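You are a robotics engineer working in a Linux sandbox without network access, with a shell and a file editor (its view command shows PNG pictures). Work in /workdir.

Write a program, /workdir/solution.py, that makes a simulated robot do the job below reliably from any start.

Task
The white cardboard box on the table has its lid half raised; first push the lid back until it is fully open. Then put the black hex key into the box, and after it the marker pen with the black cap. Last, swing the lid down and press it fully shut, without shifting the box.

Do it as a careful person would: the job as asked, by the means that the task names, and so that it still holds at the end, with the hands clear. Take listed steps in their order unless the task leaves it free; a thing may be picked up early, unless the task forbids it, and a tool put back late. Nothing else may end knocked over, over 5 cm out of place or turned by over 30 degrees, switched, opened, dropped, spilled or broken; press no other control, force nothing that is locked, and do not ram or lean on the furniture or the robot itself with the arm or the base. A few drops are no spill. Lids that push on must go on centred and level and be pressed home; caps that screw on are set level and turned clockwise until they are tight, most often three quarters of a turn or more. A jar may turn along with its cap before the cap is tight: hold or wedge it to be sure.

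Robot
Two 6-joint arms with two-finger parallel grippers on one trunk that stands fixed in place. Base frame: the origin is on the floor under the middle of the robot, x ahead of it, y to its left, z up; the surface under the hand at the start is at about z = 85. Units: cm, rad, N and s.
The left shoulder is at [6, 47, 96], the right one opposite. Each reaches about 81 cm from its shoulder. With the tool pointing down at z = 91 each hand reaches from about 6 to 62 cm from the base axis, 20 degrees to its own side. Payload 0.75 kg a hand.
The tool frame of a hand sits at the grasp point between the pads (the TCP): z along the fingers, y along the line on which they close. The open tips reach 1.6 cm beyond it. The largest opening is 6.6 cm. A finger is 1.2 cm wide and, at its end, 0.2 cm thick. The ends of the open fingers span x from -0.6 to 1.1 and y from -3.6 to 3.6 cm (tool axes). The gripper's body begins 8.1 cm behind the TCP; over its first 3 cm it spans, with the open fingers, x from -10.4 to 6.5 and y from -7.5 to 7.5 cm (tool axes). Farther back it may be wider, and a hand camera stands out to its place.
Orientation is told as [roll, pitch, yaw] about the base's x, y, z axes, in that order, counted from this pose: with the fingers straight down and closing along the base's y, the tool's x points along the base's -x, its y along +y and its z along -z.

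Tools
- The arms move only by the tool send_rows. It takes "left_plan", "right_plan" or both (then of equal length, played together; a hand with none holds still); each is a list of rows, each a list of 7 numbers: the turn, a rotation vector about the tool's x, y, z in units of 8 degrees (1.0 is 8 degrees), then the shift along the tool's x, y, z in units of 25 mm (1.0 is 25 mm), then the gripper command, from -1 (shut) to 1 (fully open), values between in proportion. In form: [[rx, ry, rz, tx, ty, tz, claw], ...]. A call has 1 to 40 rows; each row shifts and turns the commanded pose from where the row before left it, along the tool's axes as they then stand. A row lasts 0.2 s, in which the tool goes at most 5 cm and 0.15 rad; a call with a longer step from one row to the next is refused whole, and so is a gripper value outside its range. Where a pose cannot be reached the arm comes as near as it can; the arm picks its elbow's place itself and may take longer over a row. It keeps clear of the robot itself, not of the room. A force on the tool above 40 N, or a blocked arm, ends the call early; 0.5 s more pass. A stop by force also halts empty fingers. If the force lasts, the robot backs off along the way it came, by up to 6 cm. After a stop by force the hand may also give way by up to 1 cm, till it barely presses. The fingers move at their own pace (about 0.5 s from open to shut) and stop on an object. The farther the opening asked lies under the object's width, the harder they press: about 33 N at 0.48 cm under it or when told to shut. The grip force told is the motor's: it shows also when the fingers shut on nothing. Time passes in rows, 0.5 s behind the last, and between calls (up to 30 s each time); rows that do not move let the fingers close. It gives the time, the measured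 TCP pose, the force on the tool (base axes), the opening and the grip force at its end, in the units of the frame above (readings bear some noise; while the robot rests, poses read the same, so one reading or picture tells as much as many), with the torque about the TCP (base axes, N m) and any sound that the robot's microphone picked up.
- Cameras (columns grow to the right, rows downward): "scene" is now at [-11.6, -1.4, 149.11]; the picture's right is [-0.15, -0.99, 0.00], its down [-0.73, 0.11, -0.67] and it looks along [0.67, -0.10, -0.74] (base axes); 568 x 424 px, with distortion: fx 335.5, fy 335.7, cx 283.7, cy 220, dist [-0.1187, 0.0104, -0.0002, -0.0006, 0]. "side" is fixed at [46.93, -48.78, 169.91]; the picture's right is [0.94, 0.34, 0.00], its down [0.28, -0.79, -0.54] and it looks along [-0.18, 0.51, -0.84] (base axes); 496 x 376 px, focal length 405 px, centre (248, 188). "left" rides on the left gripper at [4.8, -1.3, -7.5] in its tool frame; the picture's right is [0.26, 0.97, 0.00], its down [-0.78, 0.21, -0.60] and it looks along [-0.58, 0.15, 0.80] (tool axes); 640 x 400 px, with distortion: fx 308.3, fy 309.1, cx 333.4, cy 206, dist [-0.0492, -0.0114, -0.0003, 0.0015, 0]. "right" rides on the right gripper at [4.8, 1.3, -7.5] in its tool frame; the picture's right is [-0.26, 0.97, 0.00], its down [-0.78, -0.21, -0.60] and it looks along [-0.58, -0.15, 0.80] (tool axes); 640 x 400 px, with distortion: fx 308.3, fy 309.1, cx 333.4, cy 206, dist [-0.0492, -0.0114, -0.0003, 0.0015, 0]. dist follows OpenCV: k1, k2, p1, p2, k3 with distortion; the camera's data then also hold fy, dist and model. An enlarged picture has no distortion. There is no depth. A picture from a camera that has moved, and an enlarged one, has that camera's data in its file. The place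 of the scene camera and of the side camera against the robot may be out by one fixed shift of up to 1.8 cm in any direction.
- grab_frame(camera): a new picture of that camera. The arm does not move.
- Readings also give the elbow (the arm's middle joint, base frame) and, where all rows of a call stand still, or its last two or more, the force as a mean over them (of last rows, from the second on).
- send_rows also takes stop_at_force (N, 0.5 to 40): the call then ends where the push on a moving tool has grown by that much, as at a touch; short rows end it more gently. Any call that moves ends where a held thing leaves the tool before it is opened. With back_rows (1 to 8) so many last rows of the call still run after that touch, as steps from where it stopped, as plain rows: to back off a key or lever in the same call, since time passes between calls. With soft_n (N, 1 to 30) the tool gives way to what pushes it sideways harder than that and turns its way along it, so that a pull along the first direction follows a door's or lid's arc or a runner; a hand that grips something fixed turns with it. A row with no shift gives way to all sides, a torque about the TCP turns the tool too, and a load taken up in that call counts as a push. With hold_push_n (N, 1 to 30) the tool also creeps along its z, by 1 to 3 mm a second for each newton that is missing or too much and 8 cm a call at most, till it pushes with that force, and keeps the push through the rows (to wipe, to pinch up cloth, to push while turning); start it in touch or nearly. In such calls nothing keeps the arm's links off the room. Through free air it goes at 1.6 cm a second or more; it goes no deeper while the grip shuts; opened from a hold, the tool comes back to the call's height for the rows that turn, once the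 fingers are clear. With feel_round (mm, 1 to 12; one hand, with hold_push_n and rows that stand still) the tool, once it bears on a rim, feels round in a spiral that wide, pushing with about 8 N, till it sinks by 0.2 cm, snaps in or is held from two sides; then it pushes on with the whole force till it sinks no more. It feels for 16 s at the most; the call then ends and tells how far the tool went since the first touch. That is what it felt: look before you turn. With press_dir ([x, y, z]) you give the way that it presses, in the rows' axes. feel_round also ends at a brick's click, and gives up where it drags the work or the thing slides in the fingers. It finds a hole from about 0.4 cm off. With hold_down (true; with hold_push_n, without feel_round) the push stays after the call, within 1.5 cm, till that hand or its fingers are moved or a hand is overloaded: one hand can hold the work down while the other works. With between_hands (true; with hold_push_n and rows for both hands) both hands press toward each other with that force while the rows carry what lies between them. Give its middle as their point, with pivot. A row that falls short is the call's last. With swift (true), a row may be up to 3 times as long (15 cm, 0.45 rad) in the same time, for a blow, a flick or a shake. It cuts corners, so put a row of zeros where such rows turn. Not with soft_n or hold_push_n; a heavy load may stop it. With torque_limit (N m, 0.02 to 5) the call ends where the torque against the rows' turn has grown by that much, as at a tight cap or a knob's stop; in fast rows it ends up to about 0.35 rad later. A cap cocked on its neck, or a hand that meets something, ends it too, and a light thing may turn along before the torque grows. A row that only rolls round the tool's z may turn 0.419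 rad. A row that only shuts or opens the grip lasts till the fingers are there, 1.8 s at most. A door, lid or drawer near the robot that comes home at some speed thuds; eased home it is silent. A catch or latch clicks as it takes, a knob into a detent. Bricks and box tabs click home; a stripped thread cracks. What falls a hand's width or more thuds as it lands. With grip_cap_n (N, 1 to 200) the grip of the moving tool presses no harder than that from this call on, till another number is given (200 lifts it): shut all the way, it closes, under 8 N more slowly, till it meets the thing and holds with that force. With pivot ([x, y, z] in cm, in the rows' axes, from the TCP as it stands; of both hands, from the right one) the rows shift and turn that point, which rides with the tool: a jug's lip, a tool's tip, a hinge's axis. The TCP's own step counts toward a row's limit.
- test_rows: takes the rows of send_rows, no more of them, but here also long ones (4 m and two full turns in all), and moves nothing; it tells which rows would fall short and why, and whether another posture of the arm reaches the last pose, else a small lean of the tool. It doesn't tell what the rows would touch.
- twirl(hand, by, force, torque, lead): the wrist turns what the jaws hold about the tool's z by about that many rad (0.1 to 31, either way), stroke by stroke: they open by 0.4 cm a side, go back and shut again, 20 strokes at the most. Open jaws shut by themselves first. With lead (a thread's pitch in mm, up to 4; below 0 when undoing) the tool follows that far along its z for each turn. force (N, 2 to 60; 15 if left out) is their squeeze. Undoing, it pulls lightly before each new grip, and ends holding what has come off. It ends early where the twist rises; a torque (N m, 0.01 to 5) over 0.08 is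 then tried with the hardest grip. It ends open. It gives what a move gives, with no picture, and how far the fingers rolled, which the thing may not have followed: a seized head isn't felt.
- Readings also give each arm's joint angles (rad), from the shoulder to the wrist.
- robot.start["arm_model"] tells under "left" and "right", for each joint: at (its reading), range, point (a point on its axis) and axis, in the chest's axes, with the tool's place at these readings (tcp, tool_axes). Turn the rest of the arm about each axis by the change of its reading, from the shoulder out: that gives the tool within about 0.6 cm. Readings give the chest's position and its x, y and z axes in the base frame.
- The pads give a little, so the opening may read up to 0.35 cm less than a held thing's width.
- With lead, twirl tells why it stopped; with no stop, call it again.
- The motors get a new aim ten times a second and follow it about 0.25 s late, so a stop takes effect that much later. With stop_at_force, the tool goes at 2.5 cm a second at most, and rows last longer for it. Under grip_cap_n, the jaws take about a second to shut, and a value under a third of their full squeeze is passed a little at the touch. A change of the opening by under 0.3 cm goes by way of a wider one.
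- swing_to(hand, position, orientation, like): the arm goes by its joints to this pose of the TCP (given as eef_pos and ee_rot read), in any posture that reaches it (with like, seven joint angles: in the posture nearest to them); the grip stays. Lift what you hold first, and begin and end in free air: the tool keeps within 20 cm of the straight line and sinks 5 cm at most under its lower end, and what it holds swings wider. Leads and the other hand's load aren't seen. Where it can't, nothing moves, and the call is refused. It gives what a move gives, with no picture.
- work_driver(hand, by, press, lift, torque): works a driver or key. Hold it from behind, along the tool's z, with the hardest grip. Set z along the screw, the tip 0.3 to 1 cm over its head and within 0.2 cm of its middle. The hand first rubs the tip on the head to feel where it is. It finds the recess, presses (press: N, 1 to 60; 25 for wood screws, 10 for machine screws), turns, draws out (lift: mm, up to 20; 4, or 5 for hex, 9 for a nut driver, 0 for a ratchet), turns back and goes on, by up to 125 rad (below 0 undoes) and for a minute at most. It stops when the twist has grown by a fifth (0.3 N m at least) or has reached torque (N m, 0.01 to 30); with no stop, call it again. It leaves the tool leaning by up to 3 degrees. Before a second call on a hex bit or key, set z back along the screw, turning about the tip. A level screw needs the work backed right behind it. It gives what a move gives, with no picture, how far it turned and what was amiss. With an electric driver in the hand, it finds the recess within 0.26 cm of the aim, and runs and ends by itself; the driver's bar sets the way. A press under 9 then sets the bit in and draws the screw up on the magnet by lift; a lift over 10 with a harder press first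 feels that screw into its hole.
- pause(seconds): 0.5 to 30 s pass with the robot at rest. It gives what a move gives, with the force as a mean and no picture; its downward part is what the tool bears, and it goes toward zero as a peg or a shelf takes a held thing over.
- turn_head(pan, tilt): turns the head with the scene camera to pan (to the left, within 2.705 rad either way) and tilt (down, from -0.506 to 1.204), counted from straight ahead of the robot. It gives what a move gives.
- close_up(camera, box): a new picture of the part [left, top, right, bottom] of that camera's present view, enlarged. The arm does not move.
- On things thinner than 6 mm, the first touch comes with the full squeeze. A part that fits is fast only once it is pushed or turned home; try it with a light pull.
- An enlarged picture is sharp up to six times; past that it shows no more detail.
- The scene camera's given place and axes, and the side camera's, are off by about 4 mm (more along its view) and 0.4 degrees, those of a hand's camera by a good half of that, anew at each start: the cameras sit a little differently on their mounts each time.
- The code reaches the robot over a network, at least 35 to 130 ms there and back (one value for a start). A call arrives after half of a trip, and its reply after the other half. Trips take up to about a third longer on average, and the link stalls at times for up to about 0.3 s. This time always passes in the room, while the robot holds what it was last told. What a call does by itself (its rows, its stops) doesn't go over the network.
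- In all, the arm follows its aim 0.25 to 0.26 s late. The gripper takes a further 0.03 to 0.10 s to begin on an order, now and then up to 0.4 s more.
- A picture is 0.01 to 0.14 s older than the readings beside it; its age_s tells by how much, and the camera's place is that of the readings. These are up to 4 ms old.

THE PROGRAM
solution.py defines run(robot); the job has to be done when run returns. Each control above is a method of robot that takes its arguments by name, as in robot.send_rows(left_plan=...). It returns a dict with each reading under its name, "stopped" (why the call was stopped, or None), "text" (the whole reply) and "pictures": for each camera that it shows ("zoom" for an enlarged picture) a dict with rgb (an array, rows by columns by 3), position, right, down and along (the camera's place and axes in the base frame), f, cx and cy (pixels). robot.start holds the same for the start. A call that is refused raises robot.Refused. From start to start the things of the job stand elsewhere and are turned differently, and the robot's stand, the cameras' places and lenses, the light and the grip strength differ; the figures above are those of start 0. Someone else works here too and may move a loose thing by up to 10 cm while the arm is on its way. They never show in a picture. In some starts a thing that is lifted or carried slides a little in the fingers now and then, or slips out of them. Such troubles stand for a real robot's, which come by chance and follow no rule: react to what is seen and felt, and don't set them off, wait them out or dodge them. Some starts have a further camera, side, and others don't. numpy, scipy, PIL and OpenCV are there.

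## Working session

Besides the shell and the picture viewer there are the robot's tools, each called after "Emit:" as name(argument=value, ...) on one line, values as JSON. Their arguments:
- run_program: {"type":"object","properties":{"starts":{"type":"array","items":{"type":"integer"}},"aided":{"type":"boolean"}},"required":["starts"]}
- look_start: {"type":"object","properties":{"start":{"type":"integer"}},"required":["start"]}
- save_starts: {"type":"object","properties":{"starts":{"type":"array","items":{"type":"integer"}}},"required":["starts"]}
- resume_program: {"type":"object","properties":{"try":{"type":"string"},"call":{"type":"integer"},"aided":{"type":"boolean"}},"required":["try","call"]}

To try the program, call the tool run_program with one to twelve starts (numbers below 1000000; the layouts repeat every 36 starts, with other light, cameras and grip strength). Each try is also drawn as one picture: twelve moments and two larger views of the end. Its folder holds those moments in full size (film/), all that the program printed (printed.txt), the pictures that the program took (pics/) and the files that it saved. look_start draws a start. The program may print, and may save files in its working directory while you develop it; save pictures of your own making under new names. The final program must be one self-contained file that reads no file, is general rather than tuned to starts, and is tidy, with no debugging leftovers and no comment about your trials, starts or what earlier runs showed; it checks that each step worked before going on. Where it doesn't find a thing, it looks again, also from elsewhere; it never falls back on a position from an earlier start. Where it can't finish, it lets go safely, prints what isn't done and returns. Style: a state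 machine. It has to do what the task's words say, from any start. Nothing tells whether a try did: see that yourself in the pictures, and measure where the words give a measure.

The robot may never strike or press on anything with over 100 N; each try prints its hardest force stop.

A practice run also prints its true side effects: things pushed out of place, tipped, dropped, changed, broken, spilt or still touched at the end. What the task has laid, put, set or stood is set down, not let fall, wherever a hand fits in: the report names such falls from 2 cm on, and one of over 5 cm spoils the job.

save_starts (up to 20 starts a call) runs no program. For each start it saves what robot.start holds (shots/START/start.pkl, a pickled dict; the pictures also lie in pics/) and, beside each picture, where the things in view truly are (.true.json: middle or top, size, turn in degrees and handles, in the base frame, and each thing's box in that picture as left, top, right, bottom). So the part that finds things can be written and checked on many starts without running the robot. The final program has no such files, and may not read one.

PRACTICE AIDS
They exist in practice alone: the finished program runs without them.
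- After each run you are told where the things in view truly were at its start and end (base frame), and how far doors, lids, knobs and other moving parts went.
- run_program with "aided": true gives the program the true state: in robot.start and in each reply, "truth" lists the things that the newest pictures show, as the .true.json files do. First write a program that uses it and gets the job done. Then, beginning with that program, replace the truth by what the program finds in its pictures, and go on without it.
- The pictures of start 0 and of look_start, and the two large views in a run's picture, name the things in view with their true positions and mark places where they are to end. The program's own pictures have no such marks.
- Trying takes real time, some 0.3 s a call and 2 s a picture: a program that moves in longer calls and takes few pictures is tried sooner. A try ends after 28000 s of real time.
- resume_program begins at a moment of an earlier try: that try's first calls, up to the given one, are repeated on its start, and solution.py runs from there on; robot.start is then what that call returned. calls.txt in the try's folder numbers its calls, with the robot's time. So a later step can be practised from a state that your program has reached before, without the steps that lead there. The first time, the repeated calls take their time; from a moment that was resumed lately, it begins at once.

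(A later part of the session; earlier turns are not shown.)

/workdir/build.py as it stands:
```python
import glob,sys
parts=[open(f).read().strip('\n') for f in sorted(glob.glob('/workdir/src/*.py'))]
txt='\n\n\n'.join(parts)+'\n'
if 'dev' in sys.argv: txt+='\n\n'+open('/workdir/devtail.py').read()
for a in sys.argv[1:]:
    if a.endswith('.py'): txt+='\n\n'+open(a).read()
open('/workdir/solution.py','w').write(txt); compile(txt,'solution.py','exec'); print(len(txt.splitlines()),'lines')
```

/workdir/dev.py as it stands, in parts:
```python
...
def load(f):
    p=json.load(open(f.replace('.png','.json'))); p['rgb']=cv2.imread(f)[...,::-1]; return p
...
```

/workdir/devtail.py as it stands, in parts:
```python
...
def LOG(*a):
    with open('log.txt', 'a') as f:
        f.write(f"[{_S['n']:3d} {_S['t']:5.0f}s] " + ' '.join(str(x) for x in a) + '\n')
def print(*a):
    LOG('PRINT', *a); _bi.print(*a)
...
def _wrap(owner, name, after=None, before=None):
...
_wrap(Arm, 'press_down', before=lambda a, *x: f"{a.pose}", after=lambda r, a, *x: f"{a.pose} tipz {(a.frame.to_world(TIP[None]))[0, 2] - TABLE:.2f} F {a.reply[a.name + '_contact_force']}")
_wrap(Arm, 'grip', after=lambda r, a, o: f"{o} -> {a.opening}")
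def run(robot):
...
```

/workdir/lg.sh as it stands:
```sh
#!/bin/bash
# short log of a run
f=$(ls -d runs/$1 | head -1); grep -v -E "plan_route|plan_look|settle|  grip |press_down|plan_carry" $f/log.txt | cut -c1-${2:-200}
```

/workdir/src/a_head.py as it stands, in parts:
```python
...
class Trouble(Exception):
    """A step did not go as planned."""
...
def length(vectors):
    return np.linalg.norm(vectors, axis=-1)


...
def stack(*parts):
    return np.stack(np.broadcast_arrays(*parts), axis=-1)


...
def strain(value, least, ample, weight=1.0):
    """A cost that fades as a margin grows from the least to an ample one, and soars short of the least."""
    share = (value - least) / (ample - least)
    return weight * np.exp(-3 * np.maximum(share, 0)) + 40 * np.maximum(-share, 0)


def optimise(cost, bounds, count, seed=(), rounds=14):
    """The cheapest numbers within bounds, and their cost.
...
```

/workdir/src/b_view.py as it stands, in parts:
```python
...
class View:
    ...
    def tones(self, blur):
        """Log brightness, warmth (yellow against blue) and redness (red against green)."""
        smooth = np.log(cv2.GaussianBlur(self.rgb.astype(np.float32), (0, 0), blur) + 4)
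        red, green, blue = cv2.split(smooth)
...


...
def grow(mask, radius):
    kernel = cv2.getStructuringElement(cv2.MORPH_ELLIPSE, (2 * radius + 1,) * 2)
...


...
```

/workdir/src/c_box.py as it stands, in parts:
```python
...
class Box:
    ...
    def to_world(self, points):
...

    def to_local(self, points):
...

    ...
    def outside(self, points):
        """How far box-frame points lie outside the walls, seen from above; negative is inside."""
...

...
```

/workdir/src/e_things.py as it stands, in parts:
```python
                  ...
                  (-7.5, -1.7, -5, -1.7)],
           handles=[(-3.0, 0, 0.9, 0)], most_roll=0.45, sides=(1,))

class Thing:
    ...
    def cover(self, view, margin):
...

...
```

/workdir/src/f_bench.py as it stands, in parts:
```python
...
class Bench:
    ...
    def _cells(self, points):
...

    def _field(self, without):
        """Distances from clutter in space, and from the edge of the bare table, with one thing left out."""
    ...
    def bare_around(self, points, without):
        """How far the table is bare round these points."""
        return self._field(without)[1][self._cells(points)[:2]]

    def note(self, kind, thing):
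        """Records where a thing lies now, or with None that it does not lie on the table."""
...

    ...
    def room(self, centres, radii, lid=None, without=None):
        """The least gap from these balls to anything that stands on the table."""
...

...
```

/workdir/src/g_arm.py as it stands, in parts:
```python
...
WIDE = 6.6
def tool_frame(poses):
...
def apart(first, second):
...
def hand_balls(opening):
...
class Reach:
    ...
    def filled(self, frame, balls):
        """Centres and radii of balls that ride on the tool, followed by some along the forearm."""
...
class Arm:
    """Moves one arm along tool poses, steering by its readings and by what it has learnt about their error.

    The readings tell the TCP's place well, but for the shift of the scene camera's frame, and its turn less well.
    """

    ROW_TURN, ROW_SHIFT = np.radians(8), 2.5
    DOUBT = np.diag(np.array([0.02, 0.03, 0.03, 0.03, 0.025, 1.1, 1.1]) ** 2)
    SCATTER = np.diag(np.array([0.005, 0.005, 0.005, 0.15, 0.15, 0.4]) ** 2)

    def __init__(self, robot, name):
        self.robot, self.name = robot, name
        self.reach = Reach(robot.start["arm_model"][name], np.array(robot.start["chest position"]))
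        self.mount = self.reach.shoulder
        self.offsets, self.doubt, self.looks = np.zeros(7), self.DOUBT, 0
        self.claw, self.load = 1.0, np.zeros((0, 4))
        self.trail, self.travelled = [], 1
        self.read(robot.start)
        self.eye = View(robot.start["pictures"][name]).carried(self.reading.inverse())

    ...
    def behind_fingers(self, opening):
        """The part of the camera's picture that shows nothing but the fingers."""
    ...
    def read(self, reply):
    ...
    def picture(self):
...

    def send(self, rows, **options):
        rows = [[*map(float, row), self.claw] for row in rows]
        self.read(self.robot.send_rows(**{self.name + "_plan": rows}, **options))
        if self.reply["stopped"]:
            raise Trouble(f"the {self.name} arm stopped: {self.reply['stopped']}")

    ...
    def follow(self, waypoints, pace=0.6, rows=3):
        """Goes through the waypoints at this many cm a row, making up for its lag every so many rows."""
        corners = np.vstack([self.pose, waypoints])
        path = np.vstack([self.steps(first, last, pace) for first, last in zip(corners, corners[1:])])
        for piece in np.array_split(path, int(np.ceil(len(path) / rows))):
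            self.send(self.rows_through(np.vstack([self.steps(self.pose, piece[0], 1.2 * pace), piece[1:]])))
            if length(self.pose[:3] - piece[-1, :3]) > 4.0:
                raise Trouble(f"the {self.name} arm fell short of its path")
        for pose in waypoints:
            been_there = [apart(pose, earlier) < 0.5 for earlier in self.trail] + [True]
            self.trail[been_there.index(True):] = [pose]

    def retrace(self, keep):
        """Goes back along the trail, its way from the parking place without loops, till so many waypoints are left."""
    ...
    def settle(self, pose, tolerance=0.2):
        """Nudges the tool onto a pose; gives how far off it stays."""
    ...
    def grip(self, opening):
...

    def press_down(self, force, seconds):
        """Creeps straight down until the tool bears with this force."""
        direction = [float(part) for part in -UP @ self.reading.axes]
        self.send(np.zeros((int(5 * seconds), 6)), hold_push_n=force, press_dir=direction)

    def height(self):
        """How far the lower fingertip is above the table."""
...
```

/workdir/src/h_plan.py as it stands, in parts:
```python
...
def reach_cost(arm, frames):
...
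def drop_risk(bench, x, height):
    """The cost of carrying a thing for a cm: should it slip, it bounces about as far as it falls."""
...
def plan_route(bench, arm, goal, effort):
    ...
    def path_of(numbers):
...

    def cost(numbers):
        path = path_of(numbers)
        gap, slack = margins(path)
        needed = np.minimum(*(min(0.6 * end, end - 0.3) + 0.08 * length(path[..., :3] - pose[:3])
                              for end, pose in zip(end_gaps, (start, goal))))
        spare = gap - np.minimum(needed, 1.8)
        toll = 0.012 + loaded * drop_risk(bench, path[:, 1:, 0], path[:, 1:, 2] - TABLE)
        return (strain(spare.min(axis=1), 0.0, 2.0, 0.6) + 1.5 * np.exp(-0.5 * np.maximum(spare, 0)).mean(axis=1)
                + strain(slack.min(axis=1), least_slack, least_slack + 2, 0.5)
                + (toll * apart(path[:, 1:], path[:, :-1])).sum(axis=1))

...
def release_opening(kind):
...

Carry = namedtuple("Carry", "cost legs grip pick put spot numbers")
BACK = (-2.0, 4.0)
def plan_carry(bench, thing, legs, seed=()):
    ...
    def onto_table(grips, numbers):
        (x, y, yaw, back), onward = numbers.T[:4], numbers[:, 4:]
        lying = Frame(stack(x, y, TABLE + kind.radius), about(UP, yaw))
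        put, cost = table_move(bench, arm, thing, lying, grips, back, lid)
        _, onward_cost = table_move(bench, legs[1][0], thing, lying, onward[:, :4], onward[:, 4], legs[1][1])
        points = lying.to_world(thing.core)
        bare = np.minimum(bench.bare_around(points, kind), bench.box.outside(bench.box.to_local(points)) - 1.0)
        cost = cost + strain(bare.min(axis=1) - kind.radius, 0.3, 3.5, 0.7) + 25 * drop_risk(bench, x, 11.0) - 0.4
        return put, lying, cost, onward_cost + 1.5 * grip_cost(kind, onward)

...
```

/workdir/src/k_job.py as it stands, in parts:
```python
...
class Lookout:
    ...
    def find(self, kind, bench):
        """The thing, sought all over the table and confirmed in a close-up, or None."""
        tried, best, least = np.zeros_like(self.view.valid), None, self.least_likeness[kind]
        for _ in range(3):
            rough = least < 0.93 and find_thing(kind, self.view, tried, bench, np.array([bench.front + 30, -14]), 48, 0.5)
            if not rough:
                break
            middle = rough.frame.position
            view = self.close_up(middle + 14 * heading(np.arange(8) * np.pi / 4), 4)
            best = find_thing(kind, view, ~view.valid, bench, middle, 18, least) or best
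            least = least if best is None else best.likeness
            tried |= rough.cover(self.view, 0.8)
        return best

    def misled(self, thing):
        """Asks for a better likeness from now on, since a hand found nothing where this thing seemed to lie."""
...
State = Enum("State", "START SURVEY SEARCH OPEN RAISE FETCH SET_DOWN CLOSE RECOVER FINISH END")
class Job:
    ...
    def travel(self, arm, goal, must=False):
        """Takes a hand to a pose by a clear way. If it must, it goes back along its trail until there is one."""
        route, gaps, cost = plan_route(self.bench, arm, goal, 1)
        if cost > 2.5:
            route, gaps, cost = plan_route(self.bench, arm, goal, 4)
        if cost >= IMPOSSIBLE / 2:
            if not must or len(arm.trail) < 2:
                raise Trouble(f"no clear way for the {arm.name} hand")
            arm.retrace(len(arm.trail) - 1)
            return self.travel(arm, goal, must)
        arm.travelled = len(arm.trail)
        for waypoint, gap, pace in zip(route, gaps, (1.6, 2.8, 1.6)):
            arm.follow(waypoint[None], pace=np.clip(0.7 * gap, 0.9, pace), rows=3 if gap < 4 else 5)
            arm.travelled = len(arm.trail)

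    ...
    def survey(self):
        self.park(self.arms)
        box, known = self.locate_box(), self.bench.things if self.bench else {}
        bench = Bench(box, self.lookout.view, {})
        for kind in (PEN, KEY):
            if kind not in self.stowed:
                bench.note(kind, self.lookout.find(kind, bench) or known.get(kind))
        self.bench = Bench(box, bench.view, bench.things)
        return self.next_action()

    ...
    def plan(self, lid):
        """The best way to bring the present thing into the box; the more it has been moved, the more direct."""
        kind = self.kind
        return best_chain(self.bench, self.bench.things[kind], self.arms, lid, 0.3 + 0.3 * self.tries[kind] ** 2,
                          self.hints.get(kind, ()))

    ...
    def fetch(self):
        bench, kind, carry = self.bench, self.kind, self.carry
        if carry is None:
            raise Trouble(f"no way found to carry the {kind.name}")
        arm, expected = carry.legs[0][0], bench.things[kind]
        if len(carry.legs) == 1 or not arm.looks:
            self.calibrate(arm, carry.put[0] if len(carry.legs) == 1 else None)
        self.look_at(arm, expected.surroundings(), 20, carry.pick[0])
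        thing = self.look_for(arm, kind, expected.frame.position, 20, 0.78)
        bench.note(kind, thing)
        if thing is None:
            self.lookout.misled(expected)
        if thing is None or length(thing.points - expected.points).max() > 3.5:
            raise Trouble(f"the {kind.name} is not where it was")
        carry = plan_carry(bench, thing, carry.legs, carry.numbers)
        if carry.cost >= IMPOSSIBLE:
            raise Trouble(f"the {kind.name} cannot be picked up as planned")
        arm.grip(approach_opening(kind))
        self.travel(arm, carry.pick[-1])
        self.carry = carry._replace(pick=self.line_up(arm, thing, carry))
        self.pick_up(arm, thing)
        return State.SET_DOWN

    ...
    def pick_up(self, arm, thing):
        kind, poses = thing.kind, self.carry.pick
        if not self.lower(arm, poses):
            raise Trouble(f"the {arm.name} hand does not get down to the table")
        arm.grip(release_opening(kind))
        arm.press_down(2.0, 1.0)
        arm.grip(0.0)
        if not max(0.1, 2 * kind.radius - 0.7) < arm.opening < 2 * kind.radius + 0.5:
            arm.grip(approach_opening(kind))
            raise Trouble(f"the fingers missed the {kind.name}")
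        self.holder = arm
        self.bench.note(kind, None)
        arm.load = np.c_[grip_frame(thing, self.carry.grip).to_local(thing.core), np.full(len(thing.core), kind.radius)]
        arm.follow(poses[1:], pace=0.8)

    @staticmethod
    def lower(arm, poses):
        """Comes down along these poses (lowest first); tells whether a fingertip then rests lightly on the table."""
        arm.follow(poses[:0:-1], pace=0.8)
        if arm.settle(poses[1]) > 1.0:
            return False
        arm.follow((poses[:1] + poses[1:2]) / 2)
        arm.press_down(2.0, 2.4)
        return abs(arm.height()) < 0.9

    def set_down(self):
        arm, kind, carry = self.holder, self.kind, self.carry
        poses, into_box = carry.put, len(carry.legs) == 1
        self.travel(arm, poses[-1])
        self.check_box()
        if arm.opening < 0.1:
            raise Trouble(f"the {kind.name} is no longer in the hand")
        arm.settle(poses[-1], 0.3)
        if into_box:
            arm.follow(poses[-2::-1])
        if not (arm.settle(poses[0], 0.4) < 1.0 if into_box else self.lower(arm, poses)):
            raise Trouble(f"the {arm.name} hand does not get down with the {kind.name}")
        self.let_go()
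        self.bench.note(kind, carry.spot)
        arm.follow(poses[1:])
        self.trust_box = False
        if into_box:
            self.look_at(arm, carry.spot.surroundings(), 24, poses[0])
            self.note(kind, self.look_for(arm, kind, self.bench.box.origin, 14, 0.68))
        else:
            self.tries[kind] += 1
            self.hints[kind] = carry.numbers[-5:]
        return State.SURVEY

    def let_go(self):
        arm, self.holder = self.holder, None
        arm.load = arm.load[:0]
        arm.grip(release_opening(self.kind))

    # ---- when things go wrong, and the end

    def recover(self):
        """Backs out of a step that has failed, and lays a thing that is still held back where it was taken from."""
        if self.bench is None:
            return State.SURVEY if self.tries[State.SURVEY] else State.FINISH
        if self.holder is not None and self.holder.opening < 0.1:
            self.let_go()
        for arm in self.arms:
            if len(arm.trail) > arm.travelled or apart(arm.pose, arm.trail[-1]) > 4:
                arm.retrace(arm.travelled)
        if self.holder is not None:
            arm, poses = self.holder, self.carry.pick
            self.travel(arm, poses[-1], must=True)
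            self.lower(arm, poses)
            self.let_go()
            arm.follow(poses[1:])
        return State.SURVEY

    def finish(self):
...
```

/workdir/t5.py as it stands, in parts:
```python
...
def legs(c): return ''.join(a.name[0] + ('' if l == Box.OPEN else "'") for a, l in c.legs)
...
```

```bash
cd /workdir && cp -r src old/src_026 && python - <<'EOF'
import re
def sub(f, a, b, n=1):
    s=open(f).read(); assert s.count(a)>=1, (f,a); open(f,'w').write(s.replace(a,b) if n==0 else s.replace(a,b,n))
g='src/g_arm.py'
sub(g,'''        self.claw, self.load = 1.0, np.zeros((0, 4))
        self.trail, self.travelled = [], 1
''','''        self.claw, self.trail, self.travelled = 1.0, [], 1
        self.load, self.marks, self.dangling = self.NO_LOAD, None, 0
''')
sub(g,'''    SCATTER = np.diag(np.array([0.005, 0.005, 0.005, 0.15, 0.15, 0.4]) ** 2)
''','''    SCATTER = np.diag(np.array([0.005, 0.005, 0.005, 0.15, 0.15, 0.4]) ** 2)
    NO_LOAD = np.zeros((0, 4))
''')
sub(g,'''    def send(self, rows, **options):''','''    def black_parts(self):
        light = self.picture().tones(1.5)[0]
        return (light < np.percentile(light, 85) - 0.9) & ~self.behind_fingers(round(self.opening, 1))

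    def watch_load(self):
        """Notes where the camera shows the black parts of the held thing."""
        gripped = self.load[np.abs(self.load[:, 1]) < 0.4]
        marks = self.eye.cover(gripped[:, :3], gripped[:, 3] + 0.4) & self.black_parts()
        self.marks = marks if marks.sum() > 60 else None

    def check_load(self):
        """If the held thing is no longer where the camera showed it, takes it to hang down by its heavier end."""
        if self.marks is not None and grow(self.black_parts(), 20)[self.marks].mean() < 0.5:
            self.marks, self.dangling = None, 1 if self.load[:, 0].mean() > 0 else -1
            self.load = np.array([(self.dangling * far * np.sin(angle), 0, far * np.cos(angle), 1.5)
                                  for far in (4, 7, 10) for angle in np.linspace(-0.3, 1.2, 6)])
            raise Trouble(f"the thing in the {self.name} hand has slipped")

    def forget_load(self):
        self.load, self.marks, self.dangling = self.NO_LOAD, None, 0

    def send(self, rows, **options):''')
sub(g,'''                raise Trouble(f"the {self.name} arm fell short of its path")
''','''                raise Trouble(f"the {self.name} arm fell short of its path")
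            self.check_load()
''')
sub(g,'''    def press_down(self, force, seconds):
        """Creeps straight down until the tool bears with this force."""
        direction = [float(part) for part in -UP @ self.reading.axes]
        self.send(np.zeros((int(5 * seconds), 6)), hold_push_n=force, press_dir=direction)
''','''    def press_down(self, force, seconds, sweep=(0, 0)):
        """Creeps straight down until the tool bears with this force, sweeping over the table meanwhile if told to."""
        count = int(5 * seconds)
        row = np.r_[0, 0, 0, np.r_[sweep, 0] @ self.reading.axes / self.ROW_SHIFT / count]
        self.send([row] * count, hold_push_n=force, press_dir=[float(part) for part in -UP @ self.reading.axes])
''')
h='src/h_plan.py'
sub(h,'''        needed = np.minimum(*(min(0.6 * end, end - 0.3) + 0.08 * length(path[..., :3] - pose[:3])
                              for end, pose in zip(end_gaps, (start, goal))))
        spare = gap - np.minimum(needed, 1.8)
''','''        spare = gap - np.minimum(needed(path, start, end_gaps[0]), needed(path, goal, end_gaps[1]))
''')
sub(h,'''    def cost(numbers):
        path = path_of(numbers)
        gap, slack''','''    def needed(path, end, gap_there):
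        """The gap to keep, which grows with the distance from a tight end of the route."""
        least, away = min(0.6 * gap_there, gap_there - 0.3), length(path[..., :3] - end[:3])
        return np.maximum(np.minimum(least + 0.08 * away, 1.8), np.minimum(least + 0.4 * away, 0.3))

    def cost(numbers):
        path = path_of(numbers)
        gap, slack''')
sub(h,'''Carry = namedtuple(''','''def plan_laying(bench, arm):
    """The poses, from the table up, of an arc that draws a dangling thing down flat on a bare place nearby."""
    start, balls = arm.pose, hand_balls(WIDE / 2)
    along, up = np.array([(9, 1.6), (9, 2.7), (9, 6), (4.5, 11), (0, 14.5)]).T * [[arm.dangling], [1]]

    def frames_of(numbers):
        x, y, yaw = numbers.T[..., None]
        return tool_frame(stack(x + along * np.cos(yaw), y + along * np.sin(yaw), TABLE + up, yaw, 0.0, 0.0))

    def cost(numbers):
        frames = frames_of(numbers)
        return (strain(bench.room(*arm.reach.filled(frames, balls)).min(axis=1), 1.0, 4.0) + reach_cost(arm, frames)
                + strain(bench.bare_around(frames.position, None).min(axis=1), 2.5, 7.0)
                + 0.02 * apart(arm.reach.poses(frames[:, -1]), start))

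    numbers, _ = optimise(cost, [(bench.front, 62), (-50, 50), (-np.pi, np.pi)], 3200)
    return arm.reach.poses(frames_of(numbers[None])[0])


Carry = namedtuple(''')
sub(h,'''        points = lying.to_world(thing.core)
        bare = np.minimum(bench.bare_around(points, kind), bench.box.outside(bench.box.to_local(points)) - 1.0)
        cost = cost + strain(bare.min(axis=1) - kind.radius, 0.3, 3.5, 0.7) + 25 * drop_risk(bench, x, 11.0) - 0.4
''','''        bare = bench.bare_around(lying.to_world(thing.core), kind).min(axis=1) - kind.radius
        cost = cost + strain(bare, 0.3, 3.5, 0.7) + 25 * drop_risk(bench, x, 11.0) - 0.4
''')
f='src/f_bench.py'
sub(f,'''        return self._field(without)[1][self._cells(points)[:2]]''','''        from_box = self.box.outside(self.box.to_local(points)) - 1.0
        return np.minimum(self._field(without)[1][self._cells(points)[:2]], from_box)''')
sub('src/e_things.py','handles=[(-3.0, 0, 0.9, 0)]','handles=[(-3.0, 0, 0.5, 0)]')
k='src/k_job.py'
sub(k,'np.array([bench.front + 30, -14]), 48, 0.5)','np.array([bench.front + 24, -14]), 50, 0.5)')
sub(k,'''            arm.follow(waypoint[None], pace=np.clip(0.7 * gap, 0.9, pace), rows=3 if gap < 4 else 5)
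''','''            careful = gap < 4 or arm is self.holder
            arm.follow(waypoint[None], pace=np.clip(0.7 * gap, 0.9, 1.6 if careful else pace), rows=3 if careful else 5)
''')
sub(k,'''                bench.note(kind, self.lookout.find(kind, bench) or known.get(kind))
''','''                seen, before = self.lookout.find(kind, bench), known.get(kind)
                convincing = seen is not None and (before is None or seen.likeness > before.likeness - 0.12)
                bench.note(kind, seen if convincing else before)
''')
sub(k,'0.3 + 0.3 * self.tries[kind] ** 2','0.8 + 0.3 * self.tries[kind] ** 2')
sub(k,'''        if carry is None:
            raise Trouble(f"no way found to carry the {kind.name}")
        arm, expected = carry.legs[0][0], bench.things[kind]
''','''        expected = bench.things[kind]
        if carry is None:
            print(f"No way found to carry what looks like the {kind.name}.")
            self.lookout.misled(expected)
            bench.note(kind, None)
            return State.SEARCH
        arm = carry.legs[0][0]
''')
sub(k,'''        if not self.lower(arm, poses):
            raise Trouble(f"the {arm.name} hand does not get down to the table")
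''','''        if abs(self.lower(arm, poses)) > 0.9 or length(arm.pose[:2] - poses[0, :2]) > 1.2:
            raise Trouble(f"the {arm.name} hand does not get down to the {kind.name}")
''')
sub(k,'''        arm.follow(poses[1:], pace=0.8)

    @staticmethod''','''        arm.follow(poses[1:], pace=0.8)
        arm.watch_load()

    @staticmethod''')
sub(k,'''        """Comes down along these poses (lowest first); tells whether a fingertip then rests lightly on the table."""
        arm.follow(poses[:0:-1], pace=0.8)
        if arm.settle(poses[1]) > 1.0:
            return False
        arm.follow((poses[:1] + poses[1:2]) / 2)
        arm.press_down(2.0, 2.4)
        return abs(arm.height()) < 0.9
''','''        """Comes down along these poses (lowest first) till it bears lightly; gives the fingertips' height then."""
        arm.follow(poses[:0:-1], pace=0.8)
        if arm.settle(poses[1]) < 1.0:
            arm.follow((poses[:1] + poses[1:2]) / 2)
        arm.press_down(2.0, 2.4)
        return arm.height()
''')
sub(k,'''        if into_box:
            arm.follow(poses[-2::-1])
        if not (arm.settle(poses[0], 0.4) < 1.0 if into_box else self.lower(arm, poses)):
''','''        if into_box:
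            arm.follow(poses[-2::-1])
        if arm.settle(poses[0], 0.4) > 1.0 if into_box else self.lower(arm, poses) > 1.6:
''')
sub(k,'''        arm, self.holder = self.holder, None
        arm.load = arm.load[:0]
        arm.grip(release_opening(self.kind))
''','''        arm, self.holder = self.holder, None
        arm.forget_load()
        if arm.opening > 0.1:
            arm.grip(release_opening(self.kind))
''')
sub(k,'''        """Backs out of a step that has failed, and lays a thing that is still held back where it was taken from."""
        if self.bench is None:
            return State.SURVEY if self.tries[State.SURVEY] else State.FINISH
        if self.holder is not None and self.holder.opening < 0.1:
            self.let_go()
        for arm in self.arms:
            if len(arm.trail) > arm.travelled or apart(arm.pose, arm.trail[-1]) > 4:
                arm.retrace(arm.travelled)
        if self.holder is not None:
            arm, poses = self.holder, self.carry.pick
            self.travel(arm, poses[-1], must=True)
            self.lower(arm, poses)
            self.let_go()
            arm.follow(poses[1:])
        return State.SURVEY
''','''        """Backs out of a step that has failed, and lays a thing that is still held on the table."""
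        if self.bench is None:
            return State.SURVEY if self.tries[State.SURVEY] else State.FINISH
        if self.holder is not None and self.holder.opening < 0.1:
            self.let_go()
        for arm in self.arms:
            if not arm.dangling and (len(arm.trail) > arm.travelled or apart(arm.pose, arm.trail[-1]) > 4):
                arm.retrace(arm.travelled)
        if self.holder is not None:
            self.lay_down(self.holder)
        return State.SURVEY

    def lay_down(self, arm):
        """Lays the held thing back where it was; if it dangles, sets it on its end nearby and draws it down flat."""
        poses = plan_laying(self.bench, arm) if arm.dangling else self.carry.pick
        self.travel(arm, poses[-1], must=True)
        if arm.dangling:
            arm.press_down(3.0, 5.0)
            arm.press_down(3.0, 8.0, poses[0, :2] - poses[-1, :2])
            poses = poses[:3]
        self.lower(arm, poses)
        self.let_go()
        arm.follow(poses[1:])
''')
EOF
cat x5.py; cat t17.py; cat t3.py | head -40
```

```text
def run(robot):
    h = 'left' if 1 < robot.start['left_opening'] < 2 else 'right'
    robot.grab_frame(camera=h); robot.grab_frame(camera='scene')
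from dev import *
def fr(p,r): return Frame(p,Rotation.from_euler('xyz',r).as_matrix()@POINTING_DOWN)
cases=[('015_start11/bench_224',(-.25,-.85),[44.08,-8.02,90.94],[-0.279,-0.595,-0.157],[50.03,12.8,102.09,-0.56,0.32,-0.38],KEY),
('015_start11/bench_224',(-.25,-.85),[44.08,-8.02,90.94],[-0.279,-0.595,-0.157],[28,47,116,0,0,0],KEY),
('015_start11/bench_178',(-.25,-.85),[45.65,-10.45,86.76],[-0.29,-0.609,-0.143],[28,47,116,0,0,0],KEY),
('015_start12/bench_*',(0,0),[41.64,-10.28,91.82],[0.283,-0.548,-1.203],[53.15,11.67,99.95,-1.62,0.08,-0.49],PEN),
('015_start7/bench_*',(0,0),[38.08,-11.03,91.84],[0.327,-0.471,-1.557],[42.92,13.25,99.24,-2.93,-0.3,-0.15],PEN)]
for (f,off,p,r,goal,kind),n in zip(cases,(0,0,0,348,705)):
    fs=sorted(glob.glob(f'runs/{f}.pkl')); f=fs[0] if not n else [x for x in fs if int(x[-7:-4])<n][-1]
    b,arms=load_bench(f); arm=arms[0]; arm.reading=fr(np.array(p),r); d=pickle.load(open(f,'rb')); arm.offsets[5:]=b.box.origin[:2]-d['truth']['toy box']['centre'][:2]; arm.reach.shoulder=arm.mount+arm.error[3:]; arm.opening=1.0
    b.note(kind,None); goal=np.array(goal,float); balls=arm.balls()
    for k in range(3):
        t=time.time(); route,gs,c=plan_route(b,arm,goal,1+k); t=time.time()-t
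        co=np.vstack([arm.pose,route]); path=np.vstack([arm.pose[None]]+[between(a,e,6) for a,e in zip(co,co[1:])]); F=tool_frame(path)
        print(f[5:],f'cost {c:.2f} {t:.1f}s',np.array(gs))
    print(co); print(' gap',np.round(b.room(*arm.reach.filled(F,balls)),1)); print(' slack',np.round(arm.reach.slack(F),1))
from dev import *
def tthing(kind,T):
    t=T[kind.name][0]; yaw=np.radians(t['yaw']); c=np.array(t['centre'])-about(UP,yaw)@(0,1.55*(kind is KEY),0)
    return Thing(kind,c[0],c[1],yaw,1)
def setup(s):
    """bench with true places; clutter from the truth of the car and ramps"""
    r=Fake(s); v=View(r.start['pictures']['scene']); T=truth(s); box=true_box(s)
    f=Fit(Evidence(v),box,[0,0,0,.05,.003,.003,.003,1.5,1.5,.3]).search((3,2,1),400).refine((3,2,1.5,1.2,1,1)); v=f.view
    things={k:tthing(k,T) for k in (KEY,PEN)}
    arms=[Arm(r,h) for h in ('left','right')]
    # paint the unparked hands out of the picture
    m=np.zeros(v.valid.shape,bool)
    for a in arms:
        c,rad=a.reach.filled(a.frame,hand_balls(6.6)); m|=v.cover(c,rad+1.6)
    m&=grow(v.rgb.max(2)<70,3)
    v=copy.copy(v); good=shrink(bare_table(v,box,np.zeros_like(m)),2)
    blue=(v.rgb[...,2].astype(int)-v.rgb[...,0]>70)
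    w=cv2.GaussianBlur(good.astype(np.float32),(0,0),25)[...,None]; fill=cv2.GaussianBlur(v.rgb*good[...,None].astype(np.float32),(0,0),25)/(w+1e-6)
    v.rgb=np.where((m&~blue)[...,None],fill,v.rgb).astype(np.uint8)
    b=Bench(box,v,things)
    for a in arms: a.looks=1
    return b,arms
if __name__=='__main__':
  for s in map(int,sys.argv[1:]):
    b,arms=setup(s); d=np.radians; line=f'{s}: '
    for lid,ends in ((75,[150]),(150,[65]),(65,[0])):
        b.box=b.box.with_lid(d(lid)); t0=time.time(); st=plan_stroke(b,arms,[d(e) for e in ends])
        p=st.path(); _,_,sl=st._poses(st.numbers[None],8)
        line+=f'{st.arm.name[0]}{"FS"[st.opening==0]} c{st.cost:.2f} sl{sl[0]:.1f} r{st.arm.reach.slack(tool_frame(p)).min():.1f} ln{length(p[:,4:]).max():.1f} {time.time()-t0:.0f}s | '
    print(line,flush=True)
```

```bash
cd /workdir && python - <<'EOF'
def sub(f, a, b, n=1):
    s=open(f).read(); assert s.count(a)>=1, (f,a); open(f,'w').write(s.replace(a,b) if n==0 else s.replace(a,b,n))
sub('src/k_job.py','''        arm.follow(poses[1:], pace=0.8)
        arm.watch_load()
''','''        arm.watch_load()
        arm.follow(poses[1:], pace=0.8)
''')
sub('devtail.py','''_wrap(Arm, 'grip',''','''_wrap(Arm, 'watch_load', after=lambda r, a: f"marks {None if a.marks is None else a.marks.sum()}")
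_bp = Arm.black_parts
def _black(a):
    r = _bp(a)
    if a.marks is not None: LOG(f'  kept {grow(r, 20)[a.marks].mean():.2f} {r[a.marks].mean():.2f}')
    return r
Arm.black_parts = _black
_wrap(_g, 'plan_laying', after=lambda r, *x: f"{r[[0, -1]].tolist()}")
_wrap(Arm, 'grip',''')
sub('lg.sh','plan_carry"','plan_carry|kept 1.00|kept 0.9"')
EOF
(python t17.py | grep cost) & python t3.py 0 6 7 13 20; wait; cat t5.py
```

```text
0: lS c0.35 sl0.3 r7.0 ln0.7 2s | rF c0.70 sl0.6 r4.7 ln0.9 5s | lS c0.54 sl0.5 r5.0 ln0.6 2s | 
015_start11/bench_224.pkl cost 1.26 0.4s [0.25 3.67 7.88]
015_start11/bench_224.pkl cost 1.26 0.8s [0.26 3.74 7.87]
015_start11/bench_224.pkl cost 1.26 1.2s [0.26 3.64 7.87]
015_start11/bench_224.pkl cost 1.47 0.6s [ 0.25  2.72 14.7 ]
015_start11/bench_224.pkl cost 1.46 1.1s [ 0.24  2.69 14.69]
015_start11/bench_224.pkl cost 1.46 1.9s [ 0.26  2.69 14.68]
015_start11/bench_178.pkl cost 1.53 0.8s [ 0.37  8.29 14.66]
015_start11/bench_178.pkl cost 1.53 1.3s [ 0.4   8.37 14.66]
015_start11/bench_178.pkl cost 1.53 2.0s [ 0.39  8.36 14.66]
015_start12/bench_312.pkl cost 1.12 0.5s [1.86 6.58 6.72]
015_start12/bench_312.pkl cost 1.12 0.9s [1.84 6.39 6.7 ]
015_start12/bench_312.pkl cost 1.11 1.4s [1.83 6.1  6.71]
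015_start7/bench_664.pkl cost 1.25 0.5s [1.54 5.79 6.25]
015_start7/bench_664.pkl cost 1.26 0.9s [1.53 5.47 6.22]
015_start7/bench_664.pkl cost 1.22 1.4s [1.6  6.   6.07]
6: lS c0.31 sl0.5 r7.4 ln0.5 2s | lF c0.60 sl0.4 r4.6 ln1.0 4s | lS c0.44 sl0.3 r5.0 ln0.5 2s | 
7: lS c0.30 sl0.5 r8.5 ln0.5 2s | rS c0.51 sl0.5 r5.1 ln1.0 2s | lS c0.37 sl0.2 r5.5 ln0.4 2s | 
13: lS c0.32 sl0.5 r6.9 ln0.6 2s | rS c0.45 sl0.5 r6.9 ln0.8 2s | lS c0.43 sl0.4 r5.3 ln0.4 2s | 
20: lS c0.42 sl0.4 r5.2 ln0.8 2s | rS c0.46 sl0.5 r6.7 ln0.9 2s | rS c0.79 sl0.0 r4.4 ln0.7 2s | 
from dev import *
from t3 import setup,tthing
def get(s):
    f=sorted(glob.glob(f'runs/013_start{s}/bench_*.pkl')+glob.glob(f'runs/01[12]_start{s}/bench_*.pkl'))
    if not f: return setup(s)
    b,arms=load_bench(f[0])
    if KEY not in b.things:
        k=tthing(KEY,truth(s)); o=b.box.origin-true_box(s).origin
        b=Bench(b.box,b.view,{**b.things,KEY:Thing(KEY,*(k.frame.position+o)[:2],k.yaw,1)})
    return b,arms
def legs(c): return ''.join(a.name[0] + ('' if l == Box.OPEN else "'") for a, l in c.legs)
def why(b,c,th):
    g=c.grip; kind=th.kind; arm,lid=c.legs[0]
    fr=tool_frame(c.put); pk=tool_frame(c.pick)
    gp=b.room(*arm.reach.filled(pk,hand_balls(approach_opening(kind))),lid,kind).min()
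    out=f'{kind.name[0]}:{legs(c)} c{c.cost:.1f} g'+','.join(f'{x:.1f}' for x in c.grip)+f' gap{gp:.1f}'
    if len(c.legs)==1:
        fall=(tool_frame(c.put[0])@grip_frame(th,g).inverse()).to_world(th.core)[:,2].mean()-85-Box.FLOOR-kind.radius
        gap=b.room(*arm.reach.filled(fr,hand_balls(release_opening(kind))),Box.OPEN,kind).min()
        out+=f' FALL{fall:.1f} gap{gap:.1f} r{arm.reach.slack(fr).min():.1f}'
    else: out+=f'->{c.spot.frame.position[0]:.0f},{c.spot.frame.position[1]:.0f}'
    return out+' | '
if __name__=='__main__':
  for s in map(int,sys.argv[1:]):
    b,arms=get(s); d=np.radians; t0=time.time()
    r=Fake(s); j=Job(r); j.arms=arms; j.bench=b; line=f'{s}: '
    for k in range(12):
        if len(j.stowed)==2: break
        st=j.next_action()
        if st is State.OPEN: b.box=b.box.with_lid(Box.OPEN); line+='OPEN | '; continue
        c=j.carry; kind=j.kind
        if c is None: line+='FAIL | '; j.stowed.append(kind); b.note(kind,None); continue
        line+=why(b,c,b.things[kind]); b.note(kind,c.spot)
        if len(c.legs)==1: j.stowed.append(kind); b.note(kind,None)
        else: j.tries[kind]+=1; j.hints[kind]=c.numbers[-5:]
    print(line+f'{time.time()-t0:.0f}s',flush=True)
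```

```bash
cd /workdir && python build.py dev
```

```text
1995 lines
```

Emit:
run_program(starts=[6,7,13,20], aided=true)

```text
start 6: the program ran to its end; ended at 887 s after 643 calls; force stops 0; side effects: none; picture: runs/027_start6/film.png
truly, at the start (base frame, cm): box lid middle [45.2, 6.0, 99.7], turned to 74.9 degrees (shut 0.0, open 150.0); hex key middle [54.9, -5.9, 85.2], turned 166.0 degrees; toy box middle [41.3, 6.2, 89.3], turned -92.0 degrees; marker pen middle [46.6, -32.7, 85.9], turned 93.0 degrees; front right wheel middle [57.9, -12.7, 89.7], turned to 0.0 degrees (shut 0.0, open 360.0); front left wheel middle [42.3, 42.5, 87.8], turned to 0.1 degrees (shut 0.0, open 360.0); car roof middle [48.2, 46.1, 93.3], turned -90.0 degrees; car roof middle [64.7, -9.4, 94.1], turned -35.0 degrees
truly, at the end (base frame, cm): box lid middle [48.0, 12.2, 93.6], turned to -0.0 degrees (shut 0.0, open 150.0); hex key middle [48.1, 14.0, 85.6], turned 82.0 degrees; toy box middle [48.6, 12.1, 89.3], turned -96.0 degrees; marker pen middle [48.5, 12.3, 86.4], turned -101.0 degrees; car roof middle [48.2, 46.1, 93.3], turned -90.0 degrees; car roof middle [45.4, 59.9, 93.3], turned -91.0 degrees; front left wheel middle [42.3, 42.5, 87.8], turned to 0.1 degrees (shut 0.0, open 360.0); front left wheel middle [39.5, 56.3, 87.8], turned to 0.1 degrees (shut 0.0, open 360.0); toy car middle [46.9, 46.1, 90.4], turned -90.0 degrees; toy car middle [44.1, 59.9, 90.4], turned -91.0 degrees; rear left wheel middle [49.3, 56.2, 89.4], turned to 0.1 degrees (shut 0.0, open 360.0); rear left wheel middle [52.2, 42.4, 89.4], turned to 0.1 degrees (shut 0.0, open 360.0); front left wheel middle [55.6, 56.1, 90.5], turned to 0.3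 degrees (shut 0.0, open 360.0); front left wheel middle [58.5, 42.5, 90.5], turned to 0.3 degrees (shut 0.0, open 360.0); car roof middle [61.5, 59.7, 95.9], turned -91.0 degrees; car roof middle [64.3, 46.1, 95.9], turned -90.0 degrees
truly, parts that move: box lid turns from 0 (shut) to 150 (open) degrees: 74.9 at the start, -0 to 150 on the way, -0 at the end; front right wheel turns from 0 (shut) to 360 (open) degrees: 0 at the start, 0 to 0 on the way, 0 at the end; front left wheel turns from 0 (shut) to 360 (open) degrees: 0.1 at the start, 0 to 0.1 on the way, 0 at the end; front left wheel turns from 0 (shut) to 360 (open) degrees: 0.1 at the start, 0.1 to 0.1 on the way, 0.1 at the end; rear left wheel turns from 0 (shut) to 360 (open) degrees: 0.1 at the start, 0 to 0.1 on the way, 0.1 at the end; front left wheel turns from 0 (shut) to 360 (open) degrees: 0.1 at the start, 0.1 to 0.1 on the way, 0.1 at the end; front left wheel turns from 0 (shut) to 360 (open) degrees: 0.3 at the start, 0.3 to 0.3 on the way, 0.3 at the end; rear left wheel turns from 0 (shut) to 360 (open) degrees: 0.1 at the start, 0.1 to 0.1 on the way, 0.1 at the end
SET_DOWN: the box seems to have been moved
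The hex key lies in the box.
The marker pen lies in the box.
Done: key and pen are in the box, its lid is shut.

start 7: the program ran to its end; ended at 715 s after 518 calls; force stops 0; side effects: none; picture: runs/027_start7/film.png
truly, at the start (base frame, cm): box lid middle [43.5, 9.8, 99.7], turned to 74.9 degrees (shut 0.0, open 150.0); hex key middle [44.0, -4.1, 85.2], turned 82.0 degrees; toy box middle [43.0, 13.7, 89.3], turned -172.0 degrees; marker pen middle [36.7, -33.5, 85.9], turned 83.0 degrees; front left wheel middle [42.3, 32.5, 87.8], turned to 0.1 degrees (shut 0.0, open 360.0); bonnet screw middle [43.5, 36.2, 90.7], turned -90.0 degrees; car roof middle [48.2, 36.1, 93.3], turned -90.0 degrees; toy car middle [46.9, 36.2, 90.4], turned -90.0 degrees; rear left wheel middle [52.2, 32.4, 89.4], turned to 0.1 degrees (shut 0.0, open 360.0); front right wheel middle [57.9, -22.7, 89.7], turned to 0.0 degrees (shut 0.0, open 360.0); bonnet screw middle [61.8, -23.5, 92.3], turned -35.0 degrees; front left wheel middle [39.4, 46.3, 87.8], turned to 0.1 degrees (shut 0.0, open 360.0); car roof middle [64.7, -19.4, 94.1], turned -35.0 degrees; roof screw middle [65.1, -18.8, 94.2], turned -35.0 degrees; front left wheel middle [58.5, 32.5, 90.5], turned to 0.3 degrees (shut 0.0, open 360.0)
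truly, at the end (base frame, cm): box lid middle [42.8, 14.3, 93.6], turned to -0.0 degrees (shut 0.0, open 150.0); hex key middle [44.4, 14.9, 85.6], turned -3.0 degrees; toy box middle [42.9, 13.8, 89.3], turned -172.0 degrees; marker pen middle [41.5, 14.7, 86.3], turned 10.0 degrees; car roof middle [45.4, 49.9, 93.3], turned -91.0 degrees; front left wheel middle [39.4, 46.3, 87.8], turned to 0.1 degrees (shut 0.0, open 360.0); toy car middle [44.1, 49.9, 90.4], turned -91.0 degrees; car roof middle [48.2, 36.1, 93.3], turned -90.0 degrees; roof screw middle [48.8, 36.1, 93.5], turned -90.0 degrees; rear left wheel middle [49.3, 46.2, 89.4], turned to 0.1 degrees (shut 0.0, open 360.0); toy car middle [46.9, 36.2, 90.4], turned -90.0 degrees; front left wheel middle [42.3, 32.5, 87.8], turned to 0.1 degrees (shut 0.0, open 360.0); front left wheel middle [55.6, 46.1, 90.5], turned to 0.3 degrees (shut 0.0, open 360.0); rear left wheel middle [52.2, 32.4, 89.4], turned to 0.1 degrees (shut 0.0, open 360.0); car roof middle [61.5, 49.7, 95.9], turned -91.0 degrees; toy car middle [60.2, 49.7, 93.0], turned -91.0 degrees
truly, parts that move: box lid turns from 0 (shut) to 150 (open) degrees: 74.9 at the start, -0 to 150 on the way, -0 at the end; front left wheel turns from 0 (shut) to 360 (open) degrees: 0.1 at the start, 0.1 to 0.1 on the way, 0.1 at the end; rear left wheel turns from 0 (shut) to 360 (open) degrees: 0.1 at the start, 0.1 to 0.1 on the way, 0.1 at the end; front right wheel turns from 0 (shut) to 360 (open) degrees: 0 at the start, 0 to 0 on the way, 0 at the end; front left wheel turns from 0 (shut) to 360 (open) degrees: 0.1 at the start, 0.1 to 0.1 on the way, 0.1 at the end; front left wheel turns from 0 (shut) to 360 (open) degrees: 0.3 at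 the start, 0.3 to 0.3 on the way, 0.3 at the end; rear left wheel turns from 0 (shut) to 360 (open) degrees: 0.1 at the start, 0.1 to 0.1 on the way, 0.1 at the end; rear left wheel turns from 0 (shut) to 360 (open) degrees: 0.1 at the start, 0.1 to 0.1 on the way, 0.1 at the end
The hex key lies in the box.
The marker pen lies in the box.
Done: key and pen are in the box, its lid is shut.

start 13: the program ran to its end; ended at 646 s after 515 calls; force stops 0; side effects: none; picture: runs/027_start13/film.png
truly, at the start (base frame, cm): box lid middle [41.7, 5.5, 99.7], turned to 74.9 degrees (shut 0.0, open 150.0); hex key middle [45.3, -27.5, 85.2], turned -123.0 degrees; toy box middle [40.3, 9.2, 89.3], turned -160.0 degrees; marker pen middle [34.6, -52.9, 85.9], turned 119.0 degrees; car roof middle [40.4, 49.9, 93.3], turned -91.0 degrees; roof screw middle [41.0, 49.9, 93.5], turned -91.0 degrees; bonnet screw middle [35.7, 50.0, 90.7], turned -91.0 degrees; toy car middle [39.1, 49.9, 90.4], turned -91.0 degrees; car roof middle [43.2, 36.1, 93.3], turned -90.0 degrees; front left wheel middle [34.4, 46.3, 87.8], turned to 0.1 degrees (shut 0.0, open 360.0); front right wheel middle [37.3, 39.9, 87.8], turned to 0.1 degrees (shut 0.0, open 360.0); rear left wheel middle [44.3, 46.2, 89.4], turned to 0.1 degrees (shut 0.0, open 360.0); toy car middle [41.9, 36.1, 90.4], turned -90.0 degrees; rear right wheel middle [47.2, 39.8, 89.4], turned to 0.1 degrees (shut 0.0, open 360.0); front left wheel middle [37.3, 32.5, 87.8], turned to 0.1 degrees (shut 0.0, open 360.0); front left wheel middle [50.6, 46.1, 90.5], turned to 0.3 degrees (shut 0.0, open 360.0)
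truly, at the end (base frame, cm): box lid middle [39.9, 7.0, 93.6], turned to -0.0 degrees (shut 0.0, open 150.0); hex key middle [36.6, 7.1, 85.6], turned 27.0 degrees; toy box middle [40.3, 6.5, 89.3], turned -146.0 degrees; marker pen middle [40.3, 5.4, 86.2], turned 31.0 degrees; car roof middle [40.4, 49.9, 93.3], turned -91.0 degrees; roof screw middle [41.0, 49.9, 93.5], turned -91.0 degrees; toy car middle [39.1, 49.9, 90.4], turned -91.0 degrees; front left wheel middle [34.4, 46.3, 87.8], turned to 0.1 degrees (shut 0.0, open 360.0); car roof middle [43.2, 36.1, 93.3], turned -90.0 degrees; roof screw middle [43.8, 36.1, 93.5], turned -90.0 degrees; rear left wheel middle [44.3, 46.2, 89.4], turned to 0.1 degrees (shut 0.0, open 360.0); toy car middle [41.9, 36.1, 90.4], turned -90.0 degrees; front left wheel middle [37.3, 32.5, 87.8], turned to 0.1 degrees (shut 0.0, open 360.0); front left wheel middle [50.6, 46.1, 90.5], turned to 0.3 degrees (shut 0.0, open 360.0); car roof middle [56.5, 49.7, 95.9], turned -91.0 degrees; rear left wheel middle [47.2, 32.4, 89.4], turned to 0.1 degrees (shut 0.0, open 360.0)
truly, parts that move: box lid turns from 0 (shut) to 150 (open) degrees: 74.9 at the start, -0 to 150 on the way, -0 at the end; front left wheel turns from 0 (shut) to 360 (open) degrees: 0.1 at the start, 0.1 to 0.1 on the way, 0.1 at the end; front right wheel turns from 0 (shut) to 360 (open) degrees: 0.1 at the start, 0 to 0.1 on the way, 0 at the end; rear left wheel turns from 0 (shut) to 360 (open) degrees: 0.1 at the start, 0.1 to 0.1 on the way, 0.1 at the end; rear right wheel turns from 0 (shut) to 360 (open) degrees: 0.1 at the start, 0 to 0.1 on the way, 0 at the end; front left wheel turns from 0 (shut) to 360 (open) degrees: 0.1 at the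 start, 0.1 to 0.1 on the way, 0.1 at the end; front left wheel turns from 0 (shut) to 360 (open) degrees: 0.3 at the start, 0.3 to 0.3 on the way, 0.3 at the end; rear left wheel turns from 0 (shut) to 360 (open) degrees: 0.1 at the start, 0.1 to 0.1 on the way, 0.1 at the end
SET_DOWN: the thing in the right hand has slipped
The hex key lies in the box.
The marker pen lies in the box.
Done: key and pen are in the box, its lid is shut.

start 20: the program ran to its end; ended at 576 s after 438 calls; force stops 0; side effects: none; picture: runs/027_start20/film.png
truly, at the start (base frame, cm): box lid middle [48.9, 0.3, 99.7], turned to 74.9 degrees (shut 0.0, open 150.0); hex key middle [52.8, -18.6, 85.2], turned 161.0 degrees; toy box middle [47.9, 4.1, 89.3], turned -165.0 degrees; marker pen middle [54.0, -33.2, 85.9], turned -166.0 degrees; front right wheel middle [57.9, -22.7, 89.7], turned to 0.0 degrees (shut 0.0, open 360.0); front left wheel middle [42.3, 32.5, 87.8], turned to 0.1 degrees (shut 0.0, open 360.0); car roof middle [48.2, 36.1, 93.3], turned -90.0 degrees; car roof middle [64.7, -19.4, 94.1], turned -35.0 degrees; toy car middle [63.7, -20.8, 91.5], turned -35.0 degrees; toy car middle [46.9, 36.1, 90.4], turned -90.0 degrees; rear left wheel middle [52.2, 32.4, 89.4], turned to 0.1 degrees (shut 0.0, open 360.0); rear right wheel middle [63.6, -14.5, 89.7], turned to 0.0 degrees (shut 0.0, open 360.0)
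truly, at the end (base frame, cm): box lid middle [47.7, 4.7, 93.6], turned to -0.0 degrees (shut 0.0, open 150.0); hex key middle [46.3, 4.2, 85.6], turned -147.0 degrees; toy box middle [47.8, 4.2, 89.3], turned -164.0 degrees; marker pen middle [46.1, 3.9, 86.7], turned -143.0 degrees; car roof middle [45.4, 49.9, 93.3], turned -91.0 degrees; front left wheel middle [39.4, 46.3, 87.8], turned to 0.1 degrees (shut 0.0, open 360.0); toy car middle [44.1, 49.9, 90.4], turned -91.0 degrees; car roof middle [48.2, 36.1, 93.3], turned -90.0 degrees; rear left wheel middle [49.3, 46.2, 89.4], turned to 0.1 degrees (shut 0.0, open 360.0); toy car middle [46.9, 36.1, 90.4], turned -90.0 degrees; front left wheel middle [42.3, 32.5, 87.8], turned to 0.1 degrees (shut 0.0, open 360.0); front left wheel middle [55.6, 46.1, 90.5], turned to 0.3 degrees (shut 0.0, open 360.0); rear left wheel middle [52.2, 32.4, 89.4], turned to 0.1 degrees (shut 0.0, open 360.0); car roof middle [61.5, 49.7, 95.9], turned -91.0 degrees; toy car middle [60.2, 49.7, 93.0], turned -91.0 degrees; front left wheel middle [58.5, 32.5, 90.5], turned to 0.3 degrees (shut 0.0, open 360.0)
truly, parts that move: box lid turns from 0 (shut) to 150 (open) degrees: 74.9 at the start, -0 to 150 on the way, -0 at the end; front right wheel turns from 0 (shut) to 360 (open) degrees: 0 at the start, 0 to 0 on the way, 0 at the end; front left wheel turns from 0 (shut) to 360 (open) degrees: 0.1 at the start, 0 to 0.1 on the way, 0.1 at the end; rear left wheel turns from 0 (shut) to 360 (open) degrees: 0.1 at the start, 0.1 to 0.1 on the way, 0.1 at the end; rear right wheel turns from 0 (shut) to 360 (open) degrees: 0 at the start, 0 to 0 on the way, 0 at the end; front left wheel turns from 0 (shut) to 360 (open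) degrees: 0.1 at the start, 0.1 to 0.1 on the way, 0.1 at the end; rear left wheel turns from 0 (shut) to 360 (open) degrees: 0.1 at the start, 0.1 to 0.1 on the way, 0.1 at the end; front left wheel turns from 0 (shut) to 360 (open) degrees: 0.1 at the start, 0.1 to 0.1 on the way, 0.1 at the end
The hex key lies in the box.
The marker pen lies in the box.
Done: key and pen are in the box, its lid is shut.
```

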